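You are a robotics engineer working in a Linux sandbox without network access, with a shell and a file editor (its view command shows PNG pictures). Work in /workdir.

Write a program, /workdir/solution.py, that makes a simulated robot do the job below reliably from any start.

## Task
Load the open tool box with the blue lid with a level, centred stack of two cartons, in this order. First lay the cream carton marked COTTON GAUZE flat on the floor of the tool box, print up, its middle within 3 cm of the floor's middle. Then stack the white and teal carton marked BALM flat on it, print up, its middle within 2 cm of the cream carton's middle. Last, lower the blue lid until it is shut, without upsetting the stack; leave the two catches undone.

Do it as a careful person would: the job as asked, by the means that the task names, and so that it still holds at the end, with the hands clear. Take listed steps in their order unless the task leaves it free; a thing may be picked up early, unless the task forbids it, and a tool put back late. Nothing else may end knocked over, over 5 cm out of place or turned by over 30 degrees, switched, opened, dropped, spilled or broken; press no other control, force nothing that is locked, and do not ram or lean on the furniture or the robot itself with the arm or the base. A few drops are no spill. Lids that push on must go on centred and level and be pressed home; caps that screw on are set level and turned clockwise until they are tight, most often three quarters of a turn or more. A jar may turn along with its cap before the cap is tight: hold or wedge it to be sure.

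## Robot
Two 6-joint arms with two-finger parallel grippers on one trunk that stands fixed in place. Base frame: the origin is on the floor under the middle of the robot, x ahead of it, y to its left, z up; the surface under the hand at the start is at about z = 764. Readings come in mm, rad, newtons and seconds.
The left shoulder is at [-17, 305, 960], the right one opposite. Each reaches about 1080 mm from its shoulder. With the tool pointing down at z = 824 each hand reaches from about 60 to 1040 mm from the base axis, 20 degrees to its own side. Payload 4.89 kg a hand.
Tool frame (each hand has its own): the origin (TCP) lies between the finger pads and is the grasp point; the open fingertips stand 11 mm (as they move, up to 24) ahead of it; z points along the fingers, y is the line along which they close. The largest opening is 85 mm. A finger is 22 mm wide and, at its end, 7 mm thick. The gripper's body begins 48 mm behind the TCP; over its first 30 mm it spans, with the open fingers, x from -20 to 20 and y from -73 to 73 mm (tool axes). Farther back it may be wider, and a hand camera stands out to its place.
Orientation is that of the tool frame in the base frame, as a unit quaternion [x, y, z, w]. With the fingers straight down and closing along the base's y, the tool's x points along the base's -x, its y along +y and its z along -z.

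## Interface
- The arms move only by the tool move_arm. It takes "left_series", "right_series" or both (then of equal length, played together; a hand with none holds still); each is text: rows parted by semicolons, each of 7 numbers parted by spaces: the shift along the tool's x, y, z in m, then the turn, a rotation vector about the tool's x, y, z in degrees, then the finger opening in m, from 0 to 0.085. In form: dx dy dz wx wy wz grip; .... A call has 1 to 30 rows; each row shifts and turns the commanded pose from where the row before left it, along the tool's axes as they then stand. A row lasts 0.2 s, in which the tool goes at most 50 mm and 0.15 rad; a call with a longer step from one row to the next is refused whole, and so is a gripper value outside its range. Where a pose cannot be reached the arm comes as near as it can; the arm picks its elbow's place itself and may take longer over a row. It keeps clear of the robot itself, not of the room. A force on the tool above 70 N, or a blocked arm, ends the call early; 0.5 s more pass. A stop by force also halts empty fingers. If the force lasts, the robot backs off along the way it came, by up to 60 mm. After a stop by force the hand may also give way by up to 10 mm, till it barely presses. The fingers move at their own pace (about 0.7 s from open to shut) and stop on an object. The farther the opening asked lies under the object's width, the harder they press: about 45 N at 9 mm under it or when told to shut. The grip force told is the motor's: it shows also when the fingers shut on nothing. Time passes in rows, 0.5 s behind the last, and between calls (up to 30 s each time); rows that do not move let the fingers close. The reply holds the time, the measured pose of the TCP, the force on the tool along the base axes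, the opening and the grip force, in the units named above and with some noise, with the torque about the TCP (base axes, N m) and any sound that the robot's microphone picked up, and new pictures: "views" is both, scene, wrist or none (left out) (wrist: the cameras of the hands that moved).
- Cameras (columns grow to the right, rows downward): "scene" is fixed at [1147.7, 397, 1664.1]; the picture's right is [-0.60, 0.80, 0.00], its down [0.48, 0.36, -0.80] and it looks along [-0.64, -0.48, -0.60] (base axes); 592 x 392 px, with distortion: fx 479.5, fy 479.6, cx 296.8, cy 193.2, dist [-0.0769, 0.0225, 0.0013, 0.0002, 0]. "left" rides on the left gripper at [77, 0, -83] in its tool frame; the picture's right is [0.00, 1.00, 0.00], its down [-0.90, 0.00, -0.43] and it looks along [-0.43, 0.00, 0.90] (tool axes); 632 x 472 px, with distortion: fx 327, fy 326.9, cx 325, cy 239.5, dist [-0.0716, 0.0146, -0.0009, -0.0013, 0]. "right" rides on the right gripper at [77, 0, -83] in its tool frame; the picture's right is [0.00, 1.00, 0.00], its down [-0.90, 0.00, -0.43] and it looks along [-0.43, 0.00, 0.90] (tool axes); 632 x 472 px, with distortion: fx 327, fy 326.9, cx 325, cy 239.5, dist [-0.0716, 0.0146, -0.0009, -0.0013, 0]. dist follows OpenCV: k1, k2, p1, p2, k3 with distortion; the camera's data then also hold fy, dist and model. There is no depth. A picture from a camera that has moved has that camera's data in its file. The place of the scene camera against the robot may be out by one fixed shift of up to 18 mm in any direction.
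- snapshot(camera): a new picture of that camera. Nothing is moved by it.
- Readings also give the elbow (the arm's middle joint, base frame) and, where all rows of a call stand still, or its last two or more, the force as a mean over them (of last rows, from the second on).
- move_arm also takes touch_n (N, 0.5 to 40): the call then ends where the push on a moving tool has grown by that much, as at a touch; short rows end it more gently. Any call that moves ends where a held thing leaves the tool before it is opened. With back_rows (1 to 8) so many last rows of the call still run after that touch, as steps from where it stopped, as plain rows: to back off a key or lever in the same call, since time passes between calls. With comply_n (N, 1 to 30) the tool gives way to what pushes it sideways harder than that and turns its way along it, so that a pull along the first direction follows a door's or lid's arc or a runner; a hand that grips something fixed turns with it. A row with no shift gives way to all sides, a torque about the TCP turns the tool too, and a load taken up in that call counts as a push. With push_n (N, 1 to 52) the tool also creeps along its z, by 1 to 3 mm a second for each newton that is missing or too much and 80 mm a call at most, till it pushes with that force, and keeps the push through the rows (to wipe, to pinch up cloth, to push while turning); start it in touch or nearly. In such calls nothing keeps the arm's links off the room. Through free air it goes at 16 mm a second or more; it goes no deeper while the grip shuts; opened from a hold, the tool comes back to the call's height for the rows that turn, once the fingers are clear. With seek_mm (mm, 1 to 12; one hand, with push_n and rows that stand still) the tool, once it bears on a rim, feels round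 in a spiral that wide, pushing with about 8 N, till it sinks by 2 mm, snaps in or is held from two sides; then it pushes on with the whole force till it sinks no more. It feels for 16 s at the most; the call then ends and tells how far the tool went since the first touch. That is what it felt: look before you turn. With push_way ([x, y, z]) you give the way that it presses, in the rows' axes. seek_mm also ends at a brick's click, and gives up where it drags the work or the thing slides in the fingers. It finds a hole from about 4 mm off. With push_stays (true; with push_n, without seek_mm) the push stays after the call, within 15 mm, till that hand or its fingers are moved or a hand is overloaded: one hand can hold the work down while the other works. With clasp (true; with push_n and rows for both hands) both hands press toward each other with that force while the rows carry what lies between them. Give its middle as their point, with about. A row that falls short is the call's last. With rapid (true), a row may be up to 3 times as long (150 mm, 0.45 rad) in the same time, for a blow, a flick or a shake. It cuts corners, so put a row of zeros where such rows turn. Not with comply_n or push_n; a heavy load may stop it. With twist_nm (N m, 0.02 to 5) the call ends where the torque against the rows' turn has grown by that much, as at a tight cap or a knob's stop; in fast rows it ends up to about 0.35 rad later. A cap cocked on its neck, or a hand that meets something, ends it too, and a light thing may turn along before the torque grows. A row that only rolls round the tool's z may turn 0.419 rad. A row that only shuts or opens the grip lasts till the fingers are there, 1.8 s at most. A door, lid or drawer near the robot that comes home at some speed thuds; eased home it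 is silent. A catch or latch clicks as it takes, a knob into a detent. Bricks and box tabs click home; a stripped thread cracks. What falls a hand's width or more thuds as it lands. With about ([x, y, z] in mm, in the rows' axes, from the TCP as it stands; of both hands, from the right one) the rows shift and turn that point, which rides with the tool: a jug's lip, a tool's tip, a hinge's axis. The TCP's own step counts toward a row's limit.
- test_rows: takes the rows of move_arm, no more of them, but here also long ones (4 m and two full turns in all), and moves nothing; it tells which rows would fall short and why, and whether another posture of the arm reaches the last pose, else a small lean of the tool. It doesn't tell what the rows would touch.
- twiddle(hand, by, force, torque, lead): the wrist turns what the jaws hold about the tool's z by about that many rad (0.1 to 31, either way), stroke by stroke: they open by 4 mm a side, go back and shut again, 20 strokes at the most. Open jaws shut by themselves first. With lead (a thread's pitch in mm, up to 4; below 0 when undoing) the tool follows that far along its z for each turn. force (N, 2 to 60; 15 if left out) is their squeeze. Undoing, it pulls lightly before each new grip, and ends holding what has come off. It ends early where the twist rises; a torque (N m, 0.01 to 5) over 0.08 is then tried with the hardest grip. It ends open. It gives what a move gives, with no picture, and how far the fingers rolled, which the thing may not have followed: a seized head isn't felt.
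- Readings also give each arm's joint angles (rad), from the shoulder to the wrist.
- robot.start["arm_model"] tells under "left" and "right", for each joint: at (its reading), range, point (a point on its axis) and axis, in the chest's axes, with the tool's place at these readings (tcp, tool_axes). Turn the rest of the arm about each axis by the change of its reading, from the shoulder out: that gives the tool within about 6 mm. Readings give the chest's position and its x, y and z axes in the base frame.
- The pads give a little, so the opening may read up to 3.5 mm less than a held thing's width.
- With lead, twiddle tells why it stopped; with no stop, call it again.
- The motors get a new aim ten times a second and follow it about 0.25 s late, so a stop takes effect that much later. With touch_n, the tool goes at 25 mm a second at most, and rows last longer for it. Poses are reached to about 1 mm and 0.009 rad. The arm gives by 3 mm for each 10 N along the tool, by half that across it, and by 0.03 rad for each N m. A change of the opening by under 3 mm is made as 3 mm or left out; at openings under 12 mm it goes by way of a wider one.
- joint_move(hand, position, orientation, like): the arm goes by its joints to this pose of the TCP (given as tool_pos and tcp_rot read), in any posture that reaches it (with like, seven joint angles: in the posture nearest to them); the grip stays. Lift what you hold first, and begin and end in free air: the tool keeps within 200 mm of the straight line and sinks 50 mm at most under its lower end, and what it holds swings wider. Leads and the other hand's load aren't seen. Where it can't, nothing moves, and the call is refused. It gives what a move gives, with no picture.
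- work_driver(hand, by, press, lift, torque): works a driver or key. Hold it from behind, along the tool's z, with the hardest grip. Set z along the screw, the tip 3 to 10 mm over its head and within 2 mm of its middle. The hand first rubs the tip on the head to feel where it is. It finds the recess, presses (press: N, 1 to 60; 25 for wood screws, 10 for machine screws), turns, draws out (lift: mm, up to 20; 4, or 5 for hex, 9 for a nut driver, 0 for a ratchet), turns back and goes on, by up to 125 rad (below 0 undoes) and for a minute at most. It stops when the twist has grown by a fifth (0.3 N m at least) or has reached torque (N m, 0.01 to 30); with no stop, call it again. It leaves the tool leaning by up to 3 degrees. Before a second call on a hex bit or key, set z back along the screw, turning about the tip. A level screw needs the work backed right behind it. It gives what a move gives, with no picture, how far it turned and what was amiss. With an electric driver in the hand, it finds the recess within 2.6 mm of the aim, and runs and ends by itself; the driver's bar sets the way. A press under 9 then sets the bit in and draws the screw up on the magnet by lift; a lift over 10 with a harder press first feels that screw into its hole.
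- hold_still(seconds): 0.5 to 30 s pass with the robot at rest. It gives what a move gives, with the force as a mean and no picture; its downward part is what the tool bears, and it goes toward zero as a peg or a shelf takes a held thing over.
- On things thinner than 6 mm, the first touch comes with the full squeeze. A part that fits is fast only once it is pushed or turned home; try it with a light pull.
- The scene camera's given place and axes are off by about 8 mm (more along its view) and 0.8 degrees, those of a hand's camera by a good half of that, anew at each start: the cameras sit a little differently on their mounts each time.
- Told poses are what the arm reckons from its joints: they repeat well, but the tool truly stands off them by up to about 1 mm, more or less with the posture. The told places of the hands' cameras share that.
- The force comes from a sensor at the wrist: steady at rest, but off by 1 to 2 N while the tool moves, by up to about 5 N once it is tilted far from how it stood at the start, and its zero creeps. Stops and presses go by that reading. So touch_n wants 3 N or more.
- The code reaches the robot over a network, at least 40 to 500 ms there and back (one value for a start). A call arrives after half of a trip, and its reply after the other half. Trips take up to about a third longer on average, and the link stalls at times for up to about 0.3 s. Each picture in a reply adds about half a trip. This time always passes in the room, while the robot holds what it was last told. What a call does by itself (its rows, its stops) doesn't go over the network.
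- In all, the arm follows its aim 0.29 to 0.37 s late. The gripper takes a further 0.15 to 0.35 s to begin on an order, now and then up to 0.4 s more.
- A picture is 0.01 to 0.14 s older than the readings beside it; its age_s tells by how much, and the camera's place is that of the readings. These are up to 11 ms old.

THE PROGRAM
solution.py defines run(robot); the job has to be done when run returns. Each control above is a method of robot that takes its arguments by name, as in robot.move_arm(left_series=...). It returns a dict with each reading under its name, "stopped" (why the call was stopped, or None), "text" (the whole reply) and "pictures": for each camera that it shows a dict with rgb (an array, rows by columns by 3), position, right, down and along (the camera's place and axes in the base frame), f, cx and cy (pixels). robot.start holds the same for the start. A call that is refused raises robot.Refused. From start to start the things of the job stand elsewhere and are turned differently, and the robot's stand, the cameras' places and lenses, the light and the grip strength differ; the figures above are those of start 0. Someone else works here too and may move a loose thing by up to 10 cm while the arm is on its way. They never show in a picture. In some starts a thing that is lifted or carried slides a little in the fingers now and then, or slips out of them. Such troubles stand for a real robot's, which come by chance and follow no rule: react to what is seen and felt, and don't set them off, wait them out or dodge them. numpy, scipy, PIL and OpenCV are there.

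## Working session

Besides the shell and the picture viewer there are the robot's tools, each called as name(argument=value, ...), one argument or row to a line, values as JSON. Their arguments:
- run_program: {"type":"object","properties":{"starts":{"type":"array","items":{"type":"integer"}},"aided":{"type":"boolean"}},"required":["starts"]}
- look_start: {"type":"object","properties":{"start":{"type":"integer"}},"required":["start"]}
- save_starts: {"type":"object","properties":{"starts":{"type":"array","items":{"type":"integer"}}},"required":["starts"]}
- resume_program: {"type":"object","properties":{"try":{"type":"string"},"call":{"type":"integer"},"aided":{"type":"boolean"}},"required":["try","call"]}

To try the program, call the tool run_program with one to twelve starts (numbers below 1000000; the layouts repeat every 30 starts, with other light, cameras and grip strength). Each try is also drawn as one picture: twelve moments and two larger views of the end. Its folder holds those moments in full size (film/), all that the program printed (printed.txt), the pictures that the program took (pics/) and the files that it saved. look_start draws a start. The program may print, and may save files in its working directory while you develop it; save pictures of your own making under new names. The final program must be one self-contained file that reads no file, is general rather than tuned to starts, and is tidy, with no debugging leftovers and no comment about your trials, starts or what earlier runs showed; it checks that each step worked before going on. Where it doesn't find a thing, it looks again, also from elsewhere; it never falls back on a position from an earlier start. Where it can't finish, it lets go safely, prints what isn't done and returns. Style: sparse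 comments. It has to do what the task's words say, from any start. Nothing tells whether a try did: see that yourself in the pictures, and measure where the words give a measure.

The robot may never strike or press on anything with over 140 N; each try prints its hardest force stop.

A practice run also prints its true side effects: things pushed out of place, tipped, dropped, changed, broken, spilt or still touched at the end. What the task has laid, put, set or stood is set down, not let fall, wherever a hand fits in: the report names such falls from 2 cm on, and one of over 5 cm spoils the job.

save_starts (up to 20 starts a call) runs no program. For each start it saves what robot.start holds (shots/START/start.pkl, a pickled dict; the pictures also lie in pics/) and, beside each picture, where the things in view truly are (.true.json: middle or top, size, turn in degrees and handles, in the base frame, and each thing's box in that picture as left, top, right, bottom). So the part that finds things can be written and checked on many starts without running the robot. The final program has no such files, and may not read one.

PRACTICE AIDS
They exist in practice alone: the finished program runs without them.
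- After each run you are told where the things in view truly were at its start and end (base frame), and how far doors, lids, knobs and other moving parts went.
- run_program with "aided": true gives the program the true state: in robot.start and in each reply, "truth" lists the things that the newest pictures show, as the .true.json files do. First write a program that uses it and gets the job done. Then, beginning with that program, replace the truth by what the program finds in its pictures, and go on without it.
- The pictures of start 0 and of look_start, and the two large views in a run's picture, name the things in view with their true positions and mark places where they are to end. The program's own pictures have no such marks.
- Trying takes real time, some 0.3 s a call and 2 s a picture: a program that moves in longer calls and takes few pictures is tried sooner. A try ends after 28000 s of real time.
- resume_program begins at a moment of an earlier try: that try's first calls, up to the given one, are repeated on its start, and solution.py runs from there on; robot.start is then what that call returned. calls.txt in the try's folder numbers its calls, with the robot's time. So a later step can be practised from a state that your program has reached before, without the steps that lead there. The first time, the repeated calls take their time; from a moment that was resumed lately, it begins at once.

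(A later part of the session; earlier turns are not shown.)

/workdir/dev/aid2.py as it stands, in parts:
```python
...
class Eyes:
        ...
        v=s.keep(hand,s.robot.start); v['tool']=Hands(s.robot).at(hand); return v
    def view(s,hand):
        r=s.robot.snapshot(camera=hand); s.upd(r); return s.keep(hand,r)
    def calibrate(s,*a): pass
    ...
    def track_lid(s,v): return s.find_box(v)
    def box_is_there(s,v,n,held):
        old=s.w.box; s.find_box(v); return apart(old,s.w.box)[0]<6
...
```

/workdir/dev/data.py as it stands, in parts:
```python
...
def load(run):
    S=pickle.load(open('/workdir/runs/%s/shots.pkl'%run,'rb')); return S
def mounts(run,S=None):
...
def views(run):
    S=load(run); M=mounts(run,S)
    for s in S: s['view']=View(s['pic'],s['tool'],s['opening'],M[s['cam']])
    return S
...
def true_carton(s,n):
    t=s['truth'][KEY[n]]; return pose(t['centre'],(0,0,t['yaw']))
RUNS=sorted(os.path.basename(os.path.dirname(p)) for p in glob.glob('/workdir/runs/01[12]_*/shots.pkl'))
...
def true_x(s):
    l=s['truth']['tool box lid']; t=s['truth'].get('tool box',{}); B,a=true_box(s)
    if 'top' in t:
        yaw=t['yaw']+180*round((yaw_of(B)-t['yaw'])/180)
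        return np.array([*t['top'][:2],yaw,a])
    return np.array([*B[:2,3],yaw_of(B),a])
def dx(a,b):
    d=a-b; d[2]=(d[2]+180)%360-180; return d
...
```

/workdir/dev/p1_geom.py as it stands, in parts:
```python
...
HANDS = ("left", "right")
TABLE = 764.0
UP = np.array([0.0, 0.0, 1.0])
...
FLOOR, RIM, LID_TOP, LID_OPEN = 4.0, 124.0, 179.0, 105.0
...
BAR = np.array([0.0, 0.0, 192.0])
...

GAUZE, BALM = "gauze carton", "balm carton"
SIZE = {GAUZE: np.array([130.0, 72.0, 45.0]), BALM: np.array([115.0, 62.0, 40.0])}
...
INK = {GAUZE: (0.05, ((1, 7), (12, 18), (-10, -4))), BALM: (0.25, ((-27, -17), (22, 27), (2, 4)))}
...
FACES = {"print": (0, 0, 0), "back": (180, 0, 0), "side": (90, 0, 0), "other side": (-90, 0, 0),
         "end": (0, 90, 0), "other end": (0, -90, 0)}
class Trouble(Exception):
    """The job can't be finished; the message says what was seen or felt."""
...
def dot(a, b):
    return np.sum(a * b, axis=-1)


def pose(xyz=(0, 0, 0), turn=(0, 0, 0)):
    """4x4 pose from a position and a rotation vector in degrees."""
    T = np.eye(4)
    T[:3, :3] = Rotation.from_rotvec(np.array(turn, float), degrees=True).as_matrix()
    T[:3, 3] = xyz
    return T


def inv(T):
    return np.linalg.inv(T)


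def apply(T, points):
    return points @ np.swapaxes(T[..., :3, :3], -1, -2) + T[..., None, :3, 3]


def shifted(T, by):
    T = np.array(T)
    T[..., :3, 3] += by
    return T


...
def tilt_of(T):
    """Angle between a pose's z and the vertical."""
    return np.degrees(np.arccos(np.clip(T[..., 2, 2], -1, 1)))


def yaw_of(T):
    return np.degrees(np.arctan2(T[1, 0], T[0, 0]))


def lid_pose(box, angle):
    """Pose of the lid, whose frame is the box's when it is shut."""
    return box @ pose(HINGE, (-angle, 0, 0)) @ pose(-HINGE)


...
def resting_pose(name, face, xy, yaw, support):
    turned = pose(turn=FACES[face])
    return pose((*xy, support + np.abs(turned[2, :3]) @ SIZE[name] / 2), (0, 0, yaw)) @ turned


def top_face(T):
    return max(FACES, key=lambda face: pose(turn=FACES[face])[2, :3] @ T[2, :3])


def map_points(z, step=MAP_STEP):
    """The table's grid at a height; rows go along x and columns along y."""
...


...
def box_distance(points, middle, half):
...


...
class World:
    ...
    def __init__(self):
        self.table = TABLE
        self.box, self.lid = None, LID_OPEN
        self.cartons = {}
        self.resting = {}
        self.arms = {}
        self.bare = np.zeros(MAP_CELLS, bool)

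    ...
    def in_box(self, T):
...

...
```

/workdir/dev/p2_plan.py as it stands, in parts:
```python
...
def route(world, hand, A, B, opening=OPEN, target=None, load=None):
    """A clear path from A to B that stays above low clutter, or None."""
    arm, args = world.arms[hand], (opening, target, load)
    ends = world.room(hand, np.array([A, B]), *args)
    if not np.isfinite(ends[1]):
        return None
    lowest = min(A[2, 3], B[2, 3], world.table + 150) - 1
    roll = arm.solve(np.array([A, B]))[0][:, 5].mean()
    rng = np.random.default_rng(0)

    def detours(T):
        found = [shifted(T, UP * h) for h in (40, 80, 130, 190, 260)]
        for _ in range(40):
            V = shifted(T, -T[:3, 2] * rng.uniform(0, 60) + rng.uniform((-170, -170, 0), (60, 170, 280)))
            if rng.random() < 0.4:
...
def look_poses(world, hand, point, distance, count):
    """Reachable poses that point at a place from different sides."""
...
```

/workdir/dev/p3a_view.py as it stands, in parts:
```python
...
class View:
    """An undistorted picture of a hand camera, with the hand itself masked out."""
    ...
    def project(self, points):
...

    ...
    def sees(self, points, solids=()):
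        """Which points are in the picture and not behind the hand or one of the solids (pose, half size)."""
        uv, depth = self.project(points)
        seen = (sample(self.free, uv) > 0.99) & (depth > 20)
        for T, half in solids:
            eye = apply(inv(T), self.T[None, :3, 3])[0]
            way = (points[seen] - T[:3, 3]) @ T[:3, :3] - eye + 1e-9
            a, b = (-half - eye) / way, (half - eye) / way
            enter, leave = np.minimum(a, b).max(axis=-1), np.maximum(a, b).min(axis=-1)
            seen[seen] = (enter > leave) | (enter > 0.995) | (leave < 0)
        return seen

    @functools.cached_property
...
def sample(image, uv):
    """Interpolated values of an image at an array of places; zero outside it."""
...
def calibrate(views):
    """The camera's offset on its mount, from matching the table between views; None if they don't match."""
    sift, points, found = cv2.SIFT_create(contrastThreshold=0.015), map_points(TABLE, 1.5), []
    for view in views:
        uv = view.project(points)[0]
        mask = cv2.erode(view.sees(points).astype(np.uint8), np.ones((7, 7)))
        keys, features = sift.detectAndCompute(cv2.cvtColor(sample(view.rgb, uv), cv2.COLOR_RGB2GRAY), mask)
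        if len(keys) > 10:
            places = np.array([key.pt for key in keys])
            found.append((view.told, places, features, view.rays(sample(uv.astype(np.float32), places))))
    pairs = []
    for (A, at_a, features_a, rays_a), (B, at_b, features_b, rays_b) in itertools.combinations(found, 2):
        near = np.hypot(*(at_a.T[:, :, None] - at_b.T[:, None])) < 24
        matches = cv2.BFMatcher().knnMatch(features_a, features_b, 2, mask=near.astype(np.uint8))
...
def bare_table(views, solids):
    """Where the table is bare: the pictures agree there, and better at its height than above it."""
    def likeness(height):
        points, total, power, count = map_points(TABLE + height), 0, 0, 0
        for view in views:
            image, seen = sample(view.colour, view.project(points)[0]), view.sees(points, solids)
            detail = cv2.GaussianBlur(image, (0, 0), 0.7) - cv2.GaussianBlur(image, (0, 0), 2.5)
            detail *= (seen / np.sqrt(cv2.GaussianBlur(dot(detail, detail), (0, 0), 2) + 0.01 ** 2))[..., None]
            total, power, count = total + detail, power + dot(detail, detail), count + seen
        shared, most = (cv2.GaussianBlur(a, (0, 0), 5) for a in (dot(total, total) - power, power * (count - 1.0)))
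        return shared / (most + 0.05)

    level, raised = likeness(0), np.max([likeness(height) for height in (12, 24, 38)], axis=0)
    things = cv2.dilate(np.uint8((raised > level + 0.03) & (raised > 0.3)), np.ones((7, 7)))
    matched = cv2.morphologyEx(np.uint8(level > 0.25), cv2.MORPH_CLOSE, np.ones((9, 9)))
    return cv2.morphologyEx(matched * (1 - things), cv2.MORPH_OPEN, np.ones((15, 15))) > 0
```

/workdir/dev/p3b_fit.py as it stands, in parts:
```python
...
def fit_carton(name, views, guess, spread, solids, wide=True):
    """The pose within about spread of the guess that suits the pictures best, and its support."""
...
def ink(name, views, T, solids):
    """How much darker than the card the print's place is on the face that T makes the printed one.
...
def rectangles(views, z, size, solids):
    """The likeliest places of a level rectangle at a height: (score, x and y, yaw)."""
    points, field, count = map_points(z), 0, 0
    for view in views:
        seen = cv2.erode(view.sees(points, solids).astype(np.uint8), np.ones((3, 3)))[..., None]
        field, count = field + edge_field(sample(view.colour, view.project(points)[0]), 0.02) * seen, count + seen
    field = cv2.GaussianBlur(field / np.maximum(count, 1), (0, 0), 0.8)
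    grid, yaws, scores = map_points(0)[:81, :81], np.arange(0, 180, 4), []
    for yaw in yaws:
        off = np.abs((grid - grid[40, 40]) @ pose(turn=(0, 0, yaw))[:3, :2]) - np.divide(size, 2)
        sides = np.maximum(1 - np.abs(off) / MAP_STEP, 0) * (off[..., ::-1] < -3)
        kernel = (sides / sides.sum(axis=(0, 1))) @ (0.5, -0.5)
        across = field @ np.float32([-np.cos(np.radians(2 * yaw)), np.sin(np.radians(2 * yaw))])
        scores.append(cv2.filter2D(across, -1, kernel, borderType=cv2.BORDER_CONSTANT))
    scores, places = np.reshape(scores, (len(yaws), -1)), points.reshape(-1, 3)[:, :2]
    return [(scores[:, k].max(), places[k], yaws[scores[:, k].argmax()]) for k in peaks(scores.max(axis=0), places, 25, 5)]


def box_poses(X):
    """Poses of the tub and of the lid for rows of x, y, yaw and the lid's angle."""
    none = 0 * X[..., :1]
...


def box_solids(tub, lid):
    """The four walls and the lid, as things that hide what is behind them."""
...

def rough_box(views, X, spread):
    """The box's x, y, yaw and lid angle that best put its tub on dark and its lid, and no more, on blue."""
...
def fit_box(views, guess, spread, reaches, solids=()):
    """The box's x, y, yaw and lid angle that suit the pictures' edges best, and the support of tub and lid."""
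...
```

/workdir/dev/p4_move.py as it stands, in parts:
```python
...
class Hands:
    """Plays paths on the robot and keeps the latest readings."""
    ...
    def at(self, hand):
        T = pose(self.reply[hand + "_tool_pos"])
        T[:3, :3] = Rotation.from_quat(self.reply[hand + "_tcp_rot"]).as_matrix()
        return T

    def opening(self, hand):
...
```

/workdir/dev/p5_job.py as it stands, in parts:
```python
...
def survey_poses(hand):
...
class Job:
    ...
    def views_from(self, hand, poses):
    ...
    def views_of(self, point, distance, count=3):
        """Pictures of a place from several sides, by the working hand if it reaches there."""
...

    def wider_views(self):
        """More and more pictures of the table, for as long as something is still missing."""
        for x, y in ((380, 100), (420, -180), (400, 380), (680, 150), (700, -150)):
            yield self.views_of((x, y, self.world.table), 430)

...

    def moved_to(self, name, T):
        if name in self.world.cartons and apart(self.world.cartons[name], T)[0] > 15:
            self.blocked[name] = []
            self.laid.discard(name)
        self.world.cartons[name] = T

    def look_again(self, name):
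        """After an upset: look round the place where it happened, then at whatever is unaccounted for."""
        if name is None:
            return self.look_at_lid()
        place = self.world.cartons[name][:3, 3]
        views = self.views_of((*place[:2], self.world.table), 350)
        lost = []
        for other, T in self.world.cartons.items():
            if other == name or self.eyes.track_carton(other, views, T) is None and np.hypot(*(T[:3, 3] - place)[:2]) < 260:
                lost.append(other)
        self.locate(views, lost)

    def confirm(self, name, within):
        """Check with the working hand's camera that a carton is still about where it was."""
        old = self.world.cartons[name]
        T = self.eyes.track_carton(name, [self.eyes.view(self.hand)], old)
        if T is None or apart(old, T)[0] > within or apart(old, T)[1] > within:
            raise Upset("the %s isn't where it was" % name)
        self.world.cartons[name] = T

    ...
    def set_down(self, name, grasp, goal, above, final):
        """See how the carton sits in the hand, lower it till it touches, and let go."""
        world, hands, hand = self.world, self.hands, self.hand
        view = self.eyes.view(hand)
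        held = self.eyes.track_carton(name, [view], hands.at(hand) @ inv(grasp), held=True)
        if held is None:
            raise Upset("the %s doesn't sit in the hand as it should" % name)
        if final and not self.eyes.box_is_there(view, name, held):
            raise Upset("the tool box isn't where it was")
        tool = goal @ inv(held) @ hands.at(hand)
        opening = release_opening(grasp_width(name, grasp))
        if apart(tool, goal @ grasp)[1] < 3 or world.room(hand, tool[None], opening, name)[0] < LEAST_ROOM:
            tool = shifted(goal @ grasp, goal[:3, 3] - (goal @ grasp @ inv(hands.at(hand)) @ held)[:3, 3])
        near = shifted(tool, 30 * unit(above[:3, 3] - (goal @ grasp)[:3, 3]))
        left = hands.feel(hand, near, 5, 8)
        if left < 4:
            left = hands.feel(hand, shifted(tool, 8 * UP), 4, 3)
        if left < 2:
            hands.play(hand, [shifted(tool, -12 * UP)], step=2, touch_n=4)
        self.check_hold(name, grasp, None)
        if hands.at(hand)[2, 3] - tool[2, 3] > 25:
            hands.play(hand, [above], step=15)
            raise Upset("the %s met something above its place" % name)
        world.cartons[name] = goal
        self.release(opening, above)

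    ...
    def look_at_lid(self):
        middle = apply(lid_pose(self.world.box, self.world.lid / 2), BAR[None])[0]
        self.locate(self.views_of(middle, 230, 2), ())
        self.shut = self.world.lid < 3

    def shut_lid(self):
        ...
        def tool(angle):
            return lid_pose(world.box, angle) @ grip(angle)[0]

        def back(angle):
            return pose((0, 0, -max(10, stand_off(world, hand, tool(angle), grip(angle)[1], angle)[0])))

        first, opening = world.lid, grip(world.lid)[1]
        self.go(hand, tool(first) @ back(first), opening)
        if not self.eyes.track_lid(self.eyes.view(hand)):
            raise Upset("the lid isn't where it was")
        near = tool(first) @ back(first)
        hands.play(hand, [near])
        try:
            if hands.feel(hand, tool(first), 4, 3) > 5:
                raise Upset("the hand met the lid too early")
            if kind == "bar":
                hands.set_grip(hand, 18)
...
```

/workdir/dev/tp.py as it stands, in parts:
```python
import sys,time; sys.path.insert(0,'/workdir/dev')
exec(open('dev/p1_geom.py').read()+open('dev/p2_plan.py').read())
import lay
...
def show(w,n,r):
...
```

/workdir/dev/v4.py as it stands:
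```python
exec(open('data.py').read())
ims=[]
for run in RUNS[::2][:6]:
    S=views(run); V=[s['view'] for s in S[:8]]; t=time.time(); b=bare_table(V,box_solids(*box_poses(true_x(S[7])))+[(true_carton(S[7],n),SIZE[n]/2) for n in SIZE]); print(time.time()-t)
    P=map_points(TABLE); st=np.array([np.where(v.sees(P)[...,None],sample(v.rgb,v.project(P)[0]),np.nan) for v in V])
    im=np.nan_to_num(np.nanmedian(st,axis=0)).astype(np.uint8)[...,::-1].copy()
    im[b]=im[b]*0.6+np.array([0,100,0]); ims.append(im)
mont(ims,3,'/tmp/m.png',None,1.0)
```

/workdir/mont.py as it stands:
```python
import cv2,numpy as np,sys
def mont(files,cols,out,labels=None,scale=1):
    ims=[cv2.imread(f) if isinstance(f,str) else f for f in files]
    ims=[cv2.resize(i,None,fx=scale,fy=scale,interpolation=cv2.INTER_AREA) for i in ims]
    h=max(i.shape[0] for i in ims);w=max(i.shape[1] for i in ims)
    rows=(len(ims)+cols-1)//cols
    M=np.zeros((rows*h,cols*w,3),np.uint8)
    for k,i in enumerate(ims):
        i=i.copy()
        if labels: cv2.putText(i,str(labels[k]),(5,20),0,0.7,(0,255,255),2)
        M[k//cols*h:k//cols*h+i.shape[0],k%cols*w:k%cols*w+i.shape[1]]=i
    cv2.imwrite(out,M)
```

View /tmp/m.png

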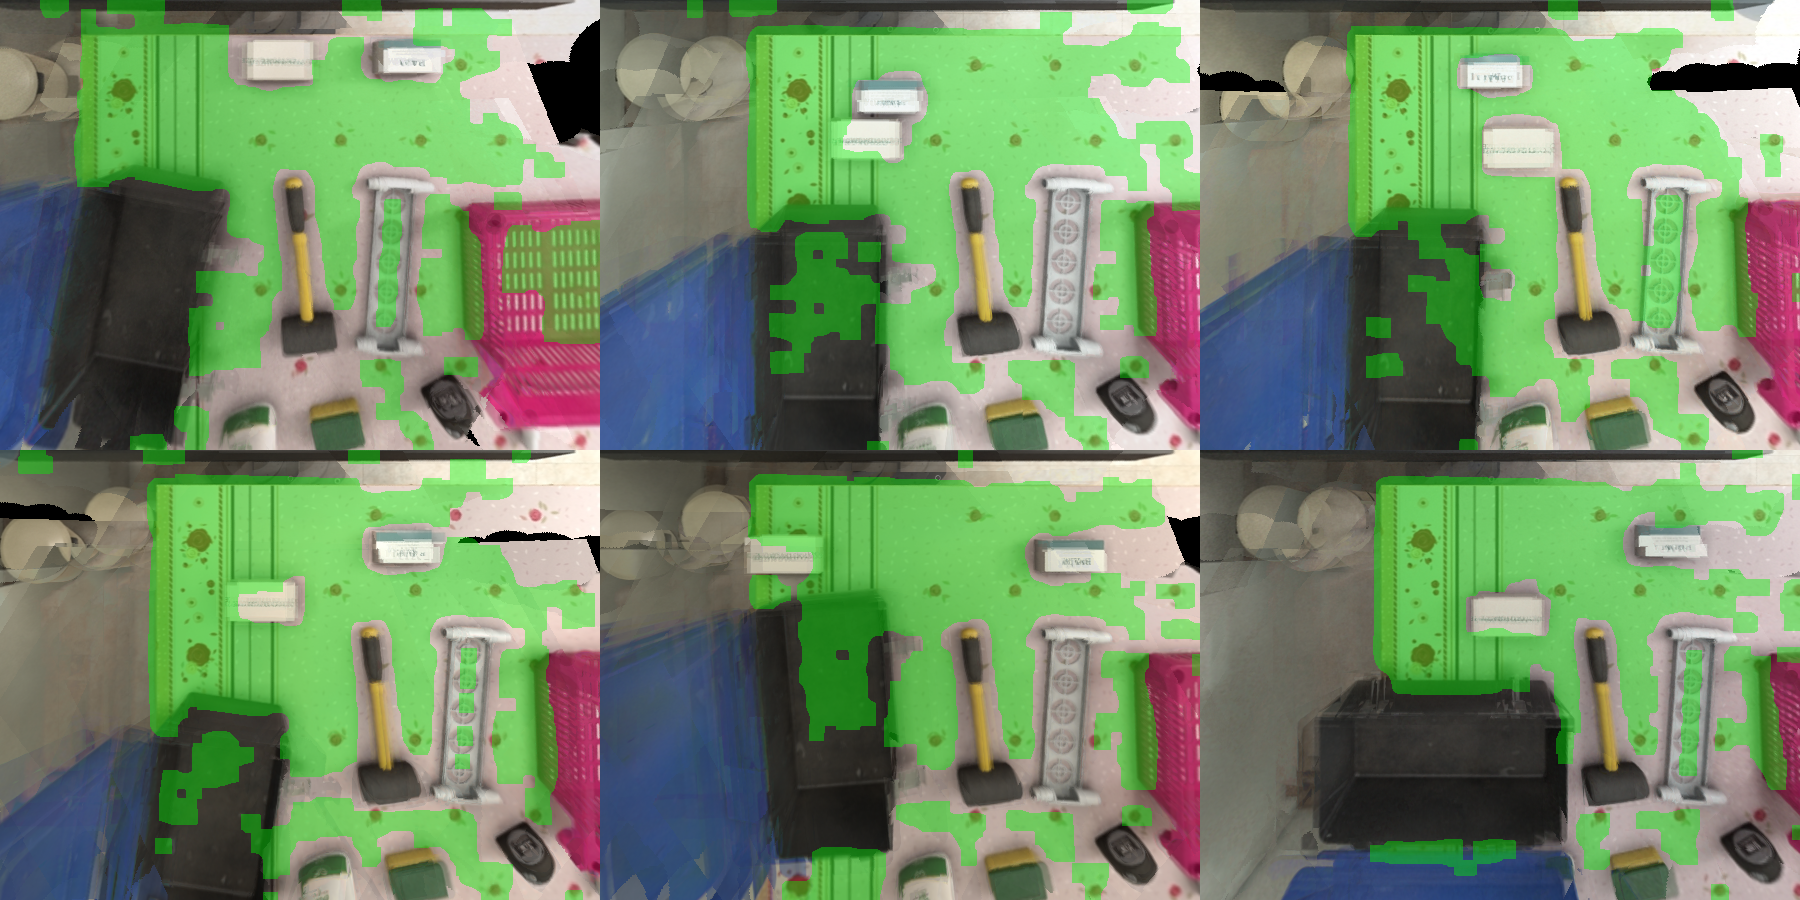

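```bash
cd /workdir/dev && python3 - <<'E'
s=open('p3a_view.py').read()
s=s.replace('''            image, seen = sample(view.colour, view.project(points)[0]), view.sees(points, solids)
''','''            image, seen = sample(view.colour, view.project(points)[0]), view.sees_grid(points, solids, 7)
''')
s=s.replace('''    return cv2.morphologyEx(matched * (1 - things), cv2.MORPH_OPEN, np.ones((15, 15))) > 0
''','''    parts = cv2.connectedComponents(cv2.morphologyEx(matched * (1 - things), cv2.MORPH_OPEN, np.ones((15, 15))))[1]
    return parts == 1 + np.bincount(parts.ravel(), minlength=2)[1:].argmax()
''')
s=s.replace('''            eye = apply(inv(T), self.T[None, :3, 3])[0]
            way = (points[seen] - T[:3, 3]) @ T[:3, :3] - eye + 1e-9
            a, b = (-half - eye) / way, (half - eye) / way
            enter, leave = np.minimum(a, b).max(axis=-1), np.maximum(a, b).min(axis=-1)
            seen[seen] = (enter > leave) | (enter > 0.995) | (leave < 0)
        return seen
''','''            eye = (self.T[:3, 3] - T[:3, 3]) @ T[:3, :3]
            way = T[:3, :3].T @ (points[seen] - self.T[:3, 3]).T + 1e-9
            a, b = (-half - eye)[:, None] / way, (half - eye)[:, None] / way
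            enter, leave = np.minimum(a, b).max(axis=0), np.maximum(a, b).min(axis=0)
            seen[seen] = (enter > leave) | (enter > 0.995) | (leave < 0)
        return seen

    def sees_grid(self, points, solids, margin):
        """The same for a grid of points, as ones and zeros, with a margin of cells."""
        seen = cv2.resize(np.uint8(self.sees(points[::2, ::2], solids)), points.shape[1::-1], interpolation=cv2.INTER_NEAREST)
        return cv2.erode(seen, np.ones((margin, margin)))
''')
s=s.replace("mask = cv2.erode(view.sees(points).astype(np.uint8), np.ones((7, 7)))","mask = view.sees_grid(points, (), 7)")
open('p3a_view.py','w').write(s)
s=open('p3b_fit.py').read()
s=s.replace("seen = cv2.erode(view.sees(points, solids).astype(np.uint8), np.ones((3, 3)))[..., None]","seen = view.sees_grid(points, solids, 3)[..., None]")
open('p3b_fit.py','w').write(s)
s=open('p1_geom.py').read()
s=s.replace("return np.sum(a * b, axis=-1)",'return np.einsum("...i,...i->...", a, b)')
open('p1_geom.py','w').write(s)
E
python3 v4.py 2>&1 | grep -v -i warn | tail -2
cat > tl7.py <<'E'
exec(open('data.py').read())
for run in RUNS:
    S=views(run); out=[]; x0=true_x(S[7]); rng=np.random.default_rng(0)
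    for i,s in enumerate(S):
        if not ('transfer/confirm' in s['tag'] or 'set_down' in s['tag'] or 'lid' in s['tag']): continue
        tx=true_x(s); v=s['view']; sol=[(true_carton(s,n),SIZE[n]/2+2) for n in SIZE]
        g=tx+rng.normal(size=4)*(2,2,0.4,1)
        x,sup=fit_box([v],g,np.array([4,4,0.8,3.]),(6,3,2),sol)
        _,bad=fit_box([v],g+(25,25,0,0),np.array([4,4,0.8,3.]),(6,3,2),sol)
        f=lambda sup:' '.join('%d/%.2f'%(len(a),a.mean() if len(a) else 0) for a in sup)
        print(run,i,s['tag'][-10:],round(tx[3]),dx(x,tx).round(1),f(sup),'| moved',f(bad))
    if run=='012_start1': break
E
python3 tl7.py
```

```text
1.172638177871704
1.0717430114746094
011_start0 10 r/set_down 105 [0.4 0.4 0.2 4.8] 61/0.82 30/0.93 | moved 40/0.12 8/0.00
011_start0 11 er/confirm 105 [-1.1  0.7  0.1  2.6] 66/0.83 33/0.86 | moved 69/0.15 33/0.01
011_start0 18 r/set_down 105 [-0.8  0.6  0.2  4.1] 60/0.83 29/0.95 | moved 61/0.10 29/0.00
011_start0 19 er/confirm 105 [-4.3  1.4  0.3  4.6] 60/0.78 29/0.98 | moved 66/0.34 33/0.01
011_start0 20 o/shut_lid 105 [-1.4 -2.3  0.3 -1.3] 57/0.77 80/0.91 | moved 56/0.08 110/0.06
011_start0 21 views_from 0 [-0.8 -0.6 -0.2  0.5] 0/0.00 148/0.96 | moved 0/0.00 155/0.02
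011_start0 22 views_from 0 [ 0.3 -0.8 -0.   0.1] 0/0.00 146/0.98 | moved 0/0.00 162/0.03
011_start12 15 r/set_down 105 [ 2.2 -0.3  0.6 -0.4] 71/0.91 30/0.99 | moved 64/0.08 33/0.02
011_start12 16 er/confirm 105 [ 2.4 -0.2  0.6 -4.2] 77/0.81 36/0.79 | moved 98/0.12 35/0.01
011_start12 19 r/set_down 105 [ 1.5 -0.4  0.7 -1.2] 68/0.83 31/0.95 | moved 66/0.08 31/0.00
011_start12 20 er/confirm 105 [-4.4 -1.6 -0.4 -3.1] 74/0.64 33/0.90 | moved 97/0.12 32/0.04
011_start12 21 o/shut_lid 105 [-6.7 -3.3 -0.5  0.3] 56/0.69 82/0.95 | moved 59/0.01 94/0.30
011_start12 22 views_from 0 [-0.6 -1.  -0.1  0.7] 0/0.00 166/0.95 | moved 0/0.00 163/0.00
011_start12 23 views_from 0 [ 1.   0.1 -0.1  0. ] 0/0.00 145/0.97 | moved 0/0.00 153/0.06
011_start2 10 r/set_down 105 [ 1.3 -0.9 -0.4  2.8] 33/0.86 33/0.93 | moved 33/0.11 1/0.00
011_start2 11 er/confirm 105 [ 0.7 -1.1 -0.2  2.4] 92/0.94 32/0.94 | moved 93/0.12 33/0.10
011_start2 14 r/set_down 105 [-0.2 -1.1 -0.1 -0.2] 71/0.82 32/0.95 | moved 66/0.12 31/0.00
011_start2 15 er/confirm 105 [-0.1 -0.9 -0.2  1.4] 104/0.92 38/0.90 | moved 106/0.23 39/0.04
011_start2 16 o/shut_lid 105 [-2.1 -1.   0.2 -0.3] 56/0.81 78/0.89 | moved 59/0.02 86/0.26
011_start2 17 views_from 0 [-1.5  2.6 -0.5  1.2] 102/0.31 210/0.45 | moved 102/0.48 210/0.03
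011_start2 18 views_from 0 [ 0.2 -8.9  0.   0.1] 0/0.00 143/0.99 | moved 0/0.00 152/0.04
011_start5 8 de/confirm 105 [-0.2 -1.3  0.3 -0.7] 90/0.82 27/0.90 | moved 86/0.18 19/0.87
011_start5 9 views_from 105 [-3.1 -1.8 -0.  -1.1] 4/0.78 45/0.97 | moved 0/0.00 26/0.00
011_start5 10 views_from 105 [-0.7  0.4  0.2 -3. ] 75/0.67 65/0.89 | moved 70/0.08 65/0.23
011_start5 11 views_from 105 [ -2.7 -10.5   0.8  -0.7] 0/0.00 97/0.55 | moved 26/0.02 104/0.17
011_start5 14 r/set_down 105 [ 0.3  0.6 -0.1 -1.6] 71/0.88 55/0.82 | moved 50/0.12 25/0.11
011_start5 15 er/confirm 105 [ 0.7 -0.4  0.1  5.6] 101/0.88 54/0.94 | moved 118/0.22 55/0.05
011_start5 18 r/set_down 105 [ 1.1 -0.8  0.1  5.4] 87/0.82 57/0.96 | moved 85/0.25 55/0.10
011_start5 19 er/confirm 105 [0.8 0.2 0.1 3.3] 106/0.89 56/0.96 | moved 91/0.23 56/0.04
011_start5 20 o/shut_lid 105 [-0.1  1.1  0.3  1.5] 48/0.60 65/0.92 | moved 62/0.22 70/0.04
011_start5 21 views_from 0 [ 1.1 -1.4 -0.3  0.5] 0/0.00 149/0.96 | moved 0/0.00 136/0.02
011_start5 22 views_from 0 [-0.4 -0.8 -0.1  1.6] 78/0.59 208/0.94 | moved 96/0.54 208/0.01
012_start1 10 r/set_down 105 [ 2.7 -0.5  0.5 -8.9] 71/0.96 33/0.91 | moved 45/0.12 12/0.01
012_start1 11 er/confirm 105 [ 2.  -0.3  0.2 -3.2] 107/0.95 36/0.89 | moved 103/0.16 39/0.05
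012_start1 24 r/set_down 105 [ 0.4  0.2  0.6 -9. ] 96/0.93 32/0.93 | moved 77/0.14 39/0.01
012_start1 25 er/confirm 105 [ 0.7  0.3  0.5 -7.9] 103/0.97 36/0.93 | moved 97/0.11 41/0.02
012_start1 26 o/shut_lid 105 [-1.2 -1.6  0.6 -0.5] 78/0.99 90/0.85 | moved 74/0.13 86/0.16
012_start1 27 views_from 105 [-0.4 -1.7  0.2 -0.6] 107/0.99 181/0.71 | moved 95/0.15 191/0.17
012_start1 28 views_from 105 [-0.6 -0.3  0.3 -0.1] 147/0.90 137/0.96 | moved 153/0.05 158/0.09
012_start1 29 o/shut_lid 105 [ 1.3 -1.1  0.6 -0.5] 64/0.96 102/0.84 | moved 43/0.09 70/0.02
012_start1 30 views_from 0 [0.4 1.1 0.6 0.4] 0/0.00 151/0.96 | moved 0/0.00 155/0.05
012_start1 31 views_from 0 [-0.6 -0.   0.6  0.3] 46/0.69 158/0.92 | moved 69/0.25 176/0.01
```

```bash
cd /workdir/dev && cat > p3c_eyes.py <<'E'


# ---------------------------------------------------------------- finding things

# How far a carton may be from a guess: shifts along and turns about the base's axes.
RESTING = np.array([6, 6, 1.5, 0.5, 0.5, 4])
HELD = np.array([3, 3, 11, 2.5, 2.5, 2.5])
LEANING = np.array([5, 5, 5, 4, 4, 4])
OVER = pose(turn=(180, 0, 0))


class Eyes:
    """Takes pictures with the hand cameras and finds the things in them."""

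    def __init__(self, robot, world, hands):
        self.robot, self.world, self.hands = robot, world, hands
        self.mounts = {hand: None for hand in HANDS}

    def view(self, hand, reply=None):
        reply = reply or self.robot.snapshot(camera=hand)
        return View(reply["pictures"][hand], tool_pose(reply, hand), reply[hand + "_opening"], self.mounts[hand])

    def calibrate(self, hand, views):
        self.mounts[hand] = calibrate(views)
        for view in views:
            view.place(self.mounts[hand])
        return self.mounts[hand] is not None

    def carton_solids(self, skip=None):
        return [(T, SIZE[name] / 2) for name, T in self.world.cartons.items() if name != skip]

    def solids(self, skip=None):
        return box_solids(self.world.box, lid_pose(self.world.box, self.world.lid)) + self.carton_solids(skip)

    def map_table(self, views):
        self.world.bare = bare_table(views, self.solids())
        for T, half in self.carton_solids():
            self.world.bare |= box_distance(apply(inv(T), map_points(T[2, 3])), 0, half) < 10

    def find_box(self, views):
        X = np.array(list(itertools.product(range(360, 1000, 40), range(-480, 481, 40), range(0, 360, 15), [LID_OPEN])))
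        x = rough_box(views, X, np.array([15, 15, 6, 2]))
        for _ in range(2):
            x, supports = fit_box(views, x, np.array([30, 30, 10, 5]), (20, 10, 5, 3, 2))
            if all(part.sum() > max(100, 0.5 * len(part)) for part in supports):
                self.world.box, self.world.lid = box_poses(x)[0], min(x[3], LID_OPEN + 3)
                return True
        return False

    def box_at(self, angle):
        return np.array([*self.world.box[:2, 3], yaw_of(self.world.box), angle])

    def box_unmoved(self, views):
        """False if the pictures show that the box or its lid isn't where it was."""
        supports = fit_box(views, self.box_at(self.world.lid), np.array([2, 2, 0.4, 1]), (5, 3, 2), self.carton_solids())[1]
        support = np.concatenate(supports)
        return len(support) < 50 or support.mean() > 0.4

    def find_lid(self, views):
        """Measure the lid's angle on a box that stands where it stood."""
        x = rough_box(views, np.array([self.box_at(angle) for angle in range(0, 106, 3)]), np.array([0, 0, 0, 2]))
        x, (_, support) = fit_box(views, x, np.array([2, 2, 0.4, 8]), (20, 10, 5, 3, 2))
        if support.sum() < max(60, 0.55 * len(support)):
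            return False
        self.world.lid = x[3]
        return True

    def inks(self, name, views, T):
        """How plain the print is on the two large faces of a carton: 1 is just plain, None unseen."""
        found = [ink(name, views, face, self.solids(name)) for face in (T, T @ OVER)]
        return [None if dark is None else dark / INK[name][0] for dark in found]

    def track_carton(self, name, views, guess, held=False):
        """The pose of a carton that is still near a guess, or None."""
        spread = HELD if held else RESTING if np.abs(guess[2, :3]).max() > 0.998 else LEANING
        T, support = fit_carton(name, views, shifted(guess, -6 * held * UP), spread, self.solids(name))
        front, back = self.inks(name, views, T)
        return T if support > 0.62 and (back or 0) < max(front or 0, 1) else None

    def find_carton(self, name, views):
        """The pose of a carton anywhere on the table, in the box or on the other carton, or None."""
        world, solids, found = self.world, self.solids(name), []
        levels = [TABLE] + [T[2, 3] + np.abs(T[2, :3]) @ half for T, half in self.carton_solids(name)]
        for level, face in itertools.product(levels, ("print", "side", "end")):
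            size = np.abs(pose(turn=FACES[face])[:3, :3]) @ SIZE[name]
            for score, xy, yaw in rectangles(views, level + size[2], size[:2], solids):
                guess = resting_pose(name, face, xy, yaw, level)
                guess = shifted(guess, UP * FLOOR * (level == TABLE and world.in_box(guess)))
                T, support = fit_carton(name, views, guess, RESTING, solids, wide=False)
                front, back = self.inks(name, views, T)
                if (front, back) != (None, None):
                    front, back = (1 if seen is None else seen for seen in (front, back))
                    found.append(((score + support) / 2, T if front >= back else T @ OVER))
            if found and max(score for score, _ in found) > 0.74:
                break
        score, T = max(found, key=lambda item: item[0], default=(0, None))
        return T if score > 0.66 else None
E
python3 - <<'E'
s=open('p4_move.py').read()
s=s.replace('''        T = pose(self.reply[hand + "_tool_pos"])
        T[:3, :3] = Rotation.from_quat(self.reply[hand + "_tcp_rot"]).as_matrix()
        return T
''','''        return tool_pose(self.reply, hand)
''')
open('p4_move.py','w').write(s)
s=open('p1_geom.py').read()
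s=s.replace('''def inv(T):''','''def tool_pose(reply, hand):
    return pose(reply[hand + "_tool_pos"], Rotation.from_quat(reply[hand + "_tcp_rot"]).as_rotvec(degrees=True))


def inv(T):''')
s=s.replace("        self.table = TABLE\n","").replace("self.table","TABLE")
open('p1_geom.py','w').write(s)
for f in('p2_plan.py','p5_job.py'):
    s=open(f).read().replace("self.world.table","TABLE").replace("world.table","TABLE"); open(f,'w').write(s)
s=open('p5_job.py').read()
i=s.index("    def wider_views"); j=s.index("    def moved_to")
s=s[:i]+'''    def more_views(self, views):
        """The views at hand, then these with more and more from all over the table."""
        yield views
        for x, y in ((380, 100), (650, -100), (420, -180), (400, 380), (680, 200)):
            views = views[-6:] + self.views_of((x, y, TABLE), 430)
            yield views

    def survey(self):
        views = []
        for hand in ("right", "left"):
            own = [self.eyes.view(hand, self.robot.start)] + self.views_from(hand, survey_poses(hand))
            if not self.eyes.calibrate(hand, own):
                own += self.views_from(hand, look_poses(self.world, hand, (380, 150, TABLE), 430, 4))
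                if not self.eyes.calibrate(hand, own):
                    raise Trouble("the %s hand's pictures of the table don't match each other" % hand)
            views += own
        self.locate(views, [BOX, GAUZE, BALM])
        self.eyes.map_table(views)

    def locate(self, views, missing):
        """Find things, the tool box first, with further views for what these don't show."""
        for views in self.more_views(views):
            if BOX in missing and views and self.eyes.find_box(views):
                missing.remove(BOX)
            for name in [] if BOX in missing or not views else list(missing):
                T = self.eyes.find_carton(name, views)
                if T is not None:
                    self.moved_to(name, T)
                    missing.remove(name)
            if not missing:
                return
        raise Trouble("couldn't find the " + " and the ".join(missing))

'''+s[j:]
i=s.index("    def look_again"); j=s.index("    def confirm")
s=s[:i]+'''    def look_again(self, name):
        """After an upset: look round the place where it happened, then for whatever is unaccounted for."""
        if name is None:
            return self.look_at_lid()
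        place = self.world.cartons[name][:3, 3]
        views = self.views_of((*place[:2], TABLE), 350)
        lost = [name] if self.eyes.box_unmoved(views) else [BOX, name]
        for other, T in self.world.cartons.items():
            if other != name and np.hypot(*(T[:3, 3] - place)[:2]) < 200 and self.eyes.track_carton(other, views, T) is None:
                lost.append(other)
        self.locate(views, lost)

'''+s[j:]
s=s.replace('''        if final and not self.eyes.box_is_there(view, name, held):
''','''        world.cartons[name] = held
        if final and not self.eyes.box_unmoved([view]):
''')
s=s.replace('''        middle = apply(lid_pose(self.world.box, self.world.lid / 2), BAR[None])[0]
        self.locate(self.views_of(middle, 230, 2), ())
''','''        middle = apply(lid_pose(self.world.box, self.world.lid / 2), BAR[None])[0]
        if not any(self.eyes.find_lid(self.views_of(middle, distance, 2)) for distance in (260, 340)):
            self.locate([], [BOX])
''')
s=s.replace("if not self.eyes.track_lid(self.eyes.view(hand)):","if not self.eyes.box_unmoved([self.eyes.view(hand)]):")
open('p5_job.py','w').write(s)
s=open('p1_geom.py').read()
s=s.replace('GAUZE, BALM = "gauze carton", "balm carton"','BOX, GAUZE, BALM = "tool box", "gauze carton", "balm carton"')
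open('p1_geom.py','w').write(s)
E
cat > dbg.py <<'E'


import pickle, traceback
np.set_printoptions(precision=1,suppress=True,linewidth=200)
SHOTS=[]; TRUTH={}
_view=Eyes.view
def view(s,hand,reply=None):
    r=reply or s.robot.snapshot(camera=hand)
    for x in r.get('truth') or []: TRUTH.setdefault(x['name'],{}).update(x)
    SHOTS.append(dict(cam=hand,pic=r['pictures'][hand],truth=pickle.loads(pickle.dumps(TRUTH)),seen=[x['name'] for x in r.get('truth') or []],tool=tool_pose(r,hand),opening=r[hand+'_opening'],time=r['time_s'],
               tag='/'.join(f.name for f in traceback.extract_stack()[-5:-1]),box=s.world.box,lid=s.world.lid,cartons=dict(s.world.cartons),bare=s.world.bare))
    pickle.dump(SHOTS,open('shots.pkl','wb'))
    return _view(s,hand,r)
Eyes.view=view
_find=Eyes.find_carton
def find(s,n,v):
    T=_find(s,n,v)
    if len(SHOTS)>8 or T is None: print('#%d find'%len(SHOTS),n[:4],None if T is None else (T[:3,3].round(),top_face(T),round(tilt_of(T))))
    return T
Eyes.find_carton=find
_send=Hands.send
def send(self,hand,rows,**g):
    t=self.reply['time_s']; r=_send(self,hand,rows,**g); heard=[l for l in self.reply['text'].split('\n') if 'heard' in l]
    if (r and 'as much as was asked' not in r) or heard: print('t %.0f+%.1f'%(t,self.reply['time_s']-t),(r or '')[:40],self.at(hand)[:3,3].round(),heard or '')
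    return r
Hands.send=send
_lp=lid_plans
def lid_plans(w,t):
    p=_lp(w,t); print('lid %.0f'%w.lid,len(p),p[0][:2] if p else ''); return p
E
cat > build.sh <<'E'
cd /workdir/dev; cat p1_geom.py p2_plan.py p3a_view.py p3b_fit.py p3c_eyes.py p4_move.py p5_job.py "$@" > ../solution.py; python3 -m py_compile ../solution.py; wc -l ../solution.py
E
sh build.sh dbg.py; grep -n "import" ../solution.py | head; which pyflakes flake8 pylint; grep -n "snapshot" -r ../runs/012_start1/calls.txt | head -2
```

```text
1567 ../solution.py
2:import functools
3:import itertools
5:import cv2
6:import numpy as np
7:from scipy.optimize import least_squares
8:from scipy.spatial.transform import Rotation
1541:import pickle, traceback
3:3 8.0 s snapshot
5:5 11.8 s snapshotwhich: no pyflakes in (/usr/local/sbin:/usr/local/bin:/usr/sbin:/usr/bin:/sbin:/bin)
which: no flake8 in (/usr/local/sbin:/usr/local/bin:/usr/sbin:/usr/bin:/sbin:/bin)
which: no pylint in (/usr/local/sbin:/usr/local/bin:/usr/sbin:/usr/bin:/sbin:/bin)
```

run_program(
  starts=[6,8,9,11],
  aided=true,
)

```text
start 6: the program crashed; ended at 7 s after 3 calls; force stops 0; side effects: none; picture: runs/014_start6/film.png
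truly, at the start (base frame, mm): gauze box middle [283.0, -84.0, 786.0], turned -90.0 degrees; tool box top [686.0, 4.0, 768.0], turned 174.0 degrees; balm box middle [348.0, 441.0, 784.0], turned -90.0 degrees; tool box lid middle [669.0, -170.0, 983.0], turned to 105.0 degrees (shut 0.0, open 105.0)
truly, at the end (base frame, mm): gauze box middle [283.0, -84.0, 786.0], turned -90.0 degrees; tool box top [686.0, 4.0, 768.0], turned 174.0 degrees; balm box middle [348.0, 441.0, 784.0], turned -90.0 degrees; tool box lid middle [669.0, -170.0, 983.0], turned to 105.0 degrees (shut 0.0, open 105.0)
truly, parts that move: tool box lid turns from 0 (shut) to 105 (open) degrees: 105 at the start, 105 to 105 on the way, 105 at the end
Traceback (most recent call last):
  File "solution.py", line 1531, in run
    job.do()
    ~~~~~~^^
  File "solution.py", line 1224, in do
    self.survey()
    ~~~~~~~~~~~^^
  File "solution.py", line 1285, in survey
    own = [self.eyes.view(hand, self.robot.start)] + self.views_from(hand, survey_poses(hand))
                                                     ~~~~~~~~~~~~~~~^^^^^^^^^^^^^^^^^^^^^^^^^^
  File "solution.py", line 1264, in views_from
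    views.append(self.eyes.view(hand))
                 ~~~~~~~~~~~~~~^^^^^^
  File "solution.py", line 1548, in view
    SHOTS.append(dict(cam=hand,pic=r['pictures'][hand],truth=pickle.loads(pickle.dumps(TRUTH)),seen=[x['name'] for x in r.get('truth') or []],tool=tool_pose(r,hand),opening=r[hand+'_opening'],time=r['time_s'],
                                                                                                                                                   ~~~~~~~~~^^^^^^^^
  File "solution.py", line 61, in tool_pose
    return pose(reply[hand + "_tool_pos"], Rotation.from_quat(reply[hand + "_tcp_rot"]).as_rotvec(degrees=True))
                ~~~~~^^^^^^^^^^^^^^^^^^^^
KeyError: 'right_tool_pos'

start 8: the program crashed; ended at 8 s after 3 calls; force stops 0; side effects: none; picture: runs/014_start8/film.png
truly, at the start (base frame, mm): gauze box middle [461.0, -60.0, 786.0], turned -90.0 degrees; tool box top [750.0, -40.0, 768.0], turned 180.0 degrees; balm box middle [267.0, 209.0, 784.0], turned -90.0 degrees; tool box lid middle [750.0, -215.0, 983.0], turned to 105.0 degrees (shut 0.0, open 105.0)
truly, at the end (base frame, mm): gauze box middle [461.0, -60.0, 786.0], turned -90.0 degrees; tool box top [750.0, -40.0, 768.0], turned 180.0 degrees; balm box middle [267.0, 209.0, 784.0], turned -90.0 degrees; tool box lid middle [750.0, -215.0, 983.0], turned to 105.0 degrees (shut 0.0, open 105.0)
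truly, parts that move: tool box lid turns from 0 (shut) to 105 (open) degrees: 105 at the start, 105 to 105 on the way, 105 at the end
Traceback (most recent call last):
  File "solution.py", line 1531, in run
    job.do()
    ~~~~~~^^
  File "solution.py", line 1224, in do
    self.survey()
    ~~~~~~~~~~~^^
  File "solution.py", line 1285, in survey
    own = [self.eyes.view(hand, self.robot.start)] + self.views_from(hand, survey_poses(hand))
                                                     ~~~~~~~~~~~~~~~^^^^^^^^^^^^^^^^^^^^^^^^^^
  File "solution.py", line 1264, in views_from
    views.append(self.eyes.view(hand))
                 ~~~~~~~~~~~~~~^^^^^^
  File "solution.py", line 1548, in view
    SHOTS.append(dict(cam=hand,pic=r['pictures'][hand],truth=pickle.loads(pickle.dumps(TRUTH)),seen=[x['name'] for x in r.get('truth') or []],tool=tool_pose(r,hand),opening=r[hand+'_opening'],time=r['time_s'],
                                                                                                                                                   ~~~~~~~~~^^^^^^^^
  File "solution.py", line 61, in tool_pose
    return pose(reply[hand + "_tool_pos"], Rotation.from_quat(reply[hand + "_tcp_rot"]).as_rotvec(degrees=True))
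                ~~~~~^^^^^^^^^^^^^^^^^^^^
KeyError: 'right_tool_pos'

start 9: the program crashed; ended at 9 s after 3 calls; force stops 0; side effects: none; picture: runs/014_start9/film.png
truly, at the start (base frame, mm): gauze box middle [302.0, -126.0, 786.0], turned -90.0 degrees; tool box top [713.0, -253.0, 768.0], turned 165.0 degrees; balm box middle [497.0, 221.0, 784.0], turned -90.0 degrees; tool box lid middle [667.0, -421.0, 983.0], turned to 105.0 degrees (shut 0.0, open 105.0)
truly, at the end (base frame, mm): gauze box middle [302.0, -126.0, 786.0], turned -90.0 degrees; tool box top [713.0, -253.0, 768.0], turned 165.0 degrees; balm box middle [497.0, 221.0, 784.0], turned -90.0 degrees; tool box lid middle [667.0, -421.0, 983.0], turned to 105.0 degrees (shut 0.0, open 105.0); right tool box catch middle [640.0, -94.0, 855.0], turned to 100.0 degrees (shut 0.0, open 100.0)
truly, parts that move: tool box lid turns from 0 (shut) to 105 (open) degrees: 105 at the start, 105 to 105 on the way, 105 at the end; right tool box catch turns from 0 (shut) to 100 (open) degrees: 100 at the start, 100 to 100 on the way, 100 at the end
Traceback (most recent call last):
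  File "solution.py", line 1531, in run
    job.do()
    ~~~~~~^^
  File "solution.py", line 1224, in do
    self.survey()
    ~~~~~~~~~~~^^
  File "solution.py", line 1285, in survey
    own = [self.eyes.view(hand, self.robot.start)] + self.views_from(hand, survey_poses(hand))
                                                     ~~~~~~~~~~~~~~~^^^^^^^^^^^^^^^^^^^^^^^^^^
  File "solution.py", line 1264, in views_from
    views.append(self.eyes.view(hand))
                 ~~~~~~~~~~~~~~^^^^^^
  File "solution.py", line 1548, in view
    SHOTS.append(dict(cam=hand,pic=r['pictures'][hand],truth=pickle.loads(pickle.dumps(TRUTH)),seen=[x['name'] for x in r.get('truth') or []],tool=tool_pose(r,hand),opening=r[hand+'_opening'],time=r['time_s'],
                                                                                                                                                   ~~~~~~~~~^^^^^^^^
  File "solution.py", line 61, in tool_pose
    return pose(reply[hand + "_tool_pos"], Rotation.from_quat(reply[hand + "_tcp_rot"]).as_rotvec(degrees=True))
                ~~~~~^^^^^^^^^^^^^^^^^^^^
KeyError: 'right_tool_pos'

start 11: the program crashed; ended at 7 s after 3 calls; force stops 0; side effects: none; picture: runs/014_start11/film.png
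truly, at the start (base frame, mm): gauze box middle [428.0, 61.0, 786.0], turned -90.0 degrees; tool box top [750.0, -40.0, 768.0], turned 180.0 degrees; balm box middle [394.0, 474.0, 784.0], turned -90.0 degrees; tool box lid middle [750.0, -215.0, 983.0], turned to 105.0 degrees (shut 0.0, open 105.0)
truly, at the end (base frame, mm): gauze box middle [428.0, 61.0, 786.0], turned -90.0 degrees; tool box top [750.0, -40.0, 768.0], turned 180.0 degrees; balm box middle [394.0, 474.0, 784.0], turned -90.0 degrees; tool box lid middle [750.0, -215.0, 983.0], turned to 105.0 degrees (shut 0.0, open 105.0)
truly, parts that move: tool box lid turns from 0 (shut) to 105 (open) degrees: 105 at the start, 105 to 105 on the way, 105 at the end
Traceback (most recent call last):
  File "solution.py", line 1531, in run
    job.do()
    ~~~~~~^^
  File "solution.py", line 1224, in do
    self.survey()
    ~~~~~~~~~~~^^
  File "solution.py", line 1285, in survey
    own = [self.eyes.view(hand, self.robot.start)] + self.views_from(hand, survey_poses(hand))
                                                     ~~~~~~~~~~~~~~~^^^^^^^^^^^^^^^^^^^^^^^^^^
  File "solution.py", line 1264, in views_from
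    views.append(self.eyes.view(hand))
                 ~~~~~~~~~~~~~~^^^^^^
  File "solution.py", line 1548, in view
    SHOTS.append(dict(cam=hand,pic=r['pictures'][hand],truth=pickle.loads(pickle.dumps(TRUTH)),seen=[x['name'] for x in r.get('truth') or []],tool=tool_pose(r,hand),opening=r[hand+'_opening'],time=r['time_s'],
                                                                                                                                                   ~~~~~~~~~^^^^^^^^
  File "solution.py", line 61, in tool_pose
    return pose(reply[hand + "_tool_pos"], Rotation.from_quat(reply[hand + "_tcp_rot"]).as_rotvec(degrees=True))
                ~~~~~^^^^^^^^^^^^^^^^^^^^
KeyError: 'right_tool_pos'
```

```bash
cd /workdir/dev && python3 - <<'E'
s=open('p3c_eyes.py').read()
s=s.replace('''    def view(self, hand, reply=None):
        reply = reply or self.robot.snapshot(camera=hand)
        return View(reply["pictures"][hand], tool_pose(reply, hand), reply[hand + "_opening"], self.mounts[hand])
''','''    def view(self, hand):
        picture = self.robot.snapshot(camera=hand)["pictures"][hand]
        return View(picture, self.hands.at(hand), self.hands.opening(hand), self.mounts[hand])
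''')
open('p3c_eyes.py','w').write(s)
s=open('p5_job.py').read()
s=s.replace('''        views = []
        for hand in ("right", "left"):
            own = [self.eyes.view(hand, self.robot.start)] + self.views_from(hand, survey_poses(hand))
''','''        views, first = [], {hand: self.eyes.view(hand) for hand in HANDS}
        for hand in ("right", "left"):
            own = [first[hand]] + self.views_from(hand, survey_poses(hand))
''')
open('p5_job.py','w').write(s)
s=open('p1_geom.py').read()
s=s.replace('''def tool_pose(reply, hand):
    return pose(reply[hand + "_tool_pos"], Rotation.from_quat(reply[hand + "_tcp_rot"]).as_rotvec(degrees=True))


''','')
open('p1_geom.py','w').write(s)
s=open('p4_move.py').read()
s=s.replace("        return tool_pose(self.reply, hand)\n",'''        return pose(self.reply[hand + "_tool_pos"], Rotation.from_quat(self.reply[hand + "_tcp_rot"]).as_rotvec(degrees=True))
''')
open('p4_move.py','w').write(s)
s=open('dbg.py').read()
s=s.replace("def view(s,hand,reply=None):\n    r=reply or s.robot","def view(s,hand):\n    r=s.robot").replace("tool_pose(r,hand)","s.hands.at(hand)").replace("r[hand+'_opening']","s.hands.opening(hand)").replace("time=r['time_s']","time=s.hands.reply['time_s']")
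s=s.replace("    return _view(s,hand,r)","    return View(r['pictures'][hand],s.hands.at(hand),s.hands.opening(hand),s.mounts[hand])")
s=s.replace("    pickle.dump(SHOTS,open('shots.pkl','wb'))\n","    pickle.dump(SHOTS[-1],open('shots.pks','ab')); SHOTS[-1]=None\n")
open('dbg.py','w').write(s)
s=open('data.py').read()
s=s.replace("    S=pickle.load(open('/workdir/runs/%s/shots.pkl'%run,'rb')); return S","""    p='/workdir/runs/%s/shots.pkl'%run
    if os.path.exists(p): return pickle.load(open(p,'rb'))
    S=[]; f=open(p[:-1]+'s','rb')
    while f.peek(1): S.append(pickle.load(f))
    return S""")
open('data.py','w').write(s)
E
sh build.sh dbg.py
```

```text
1563 ../solution.py
```

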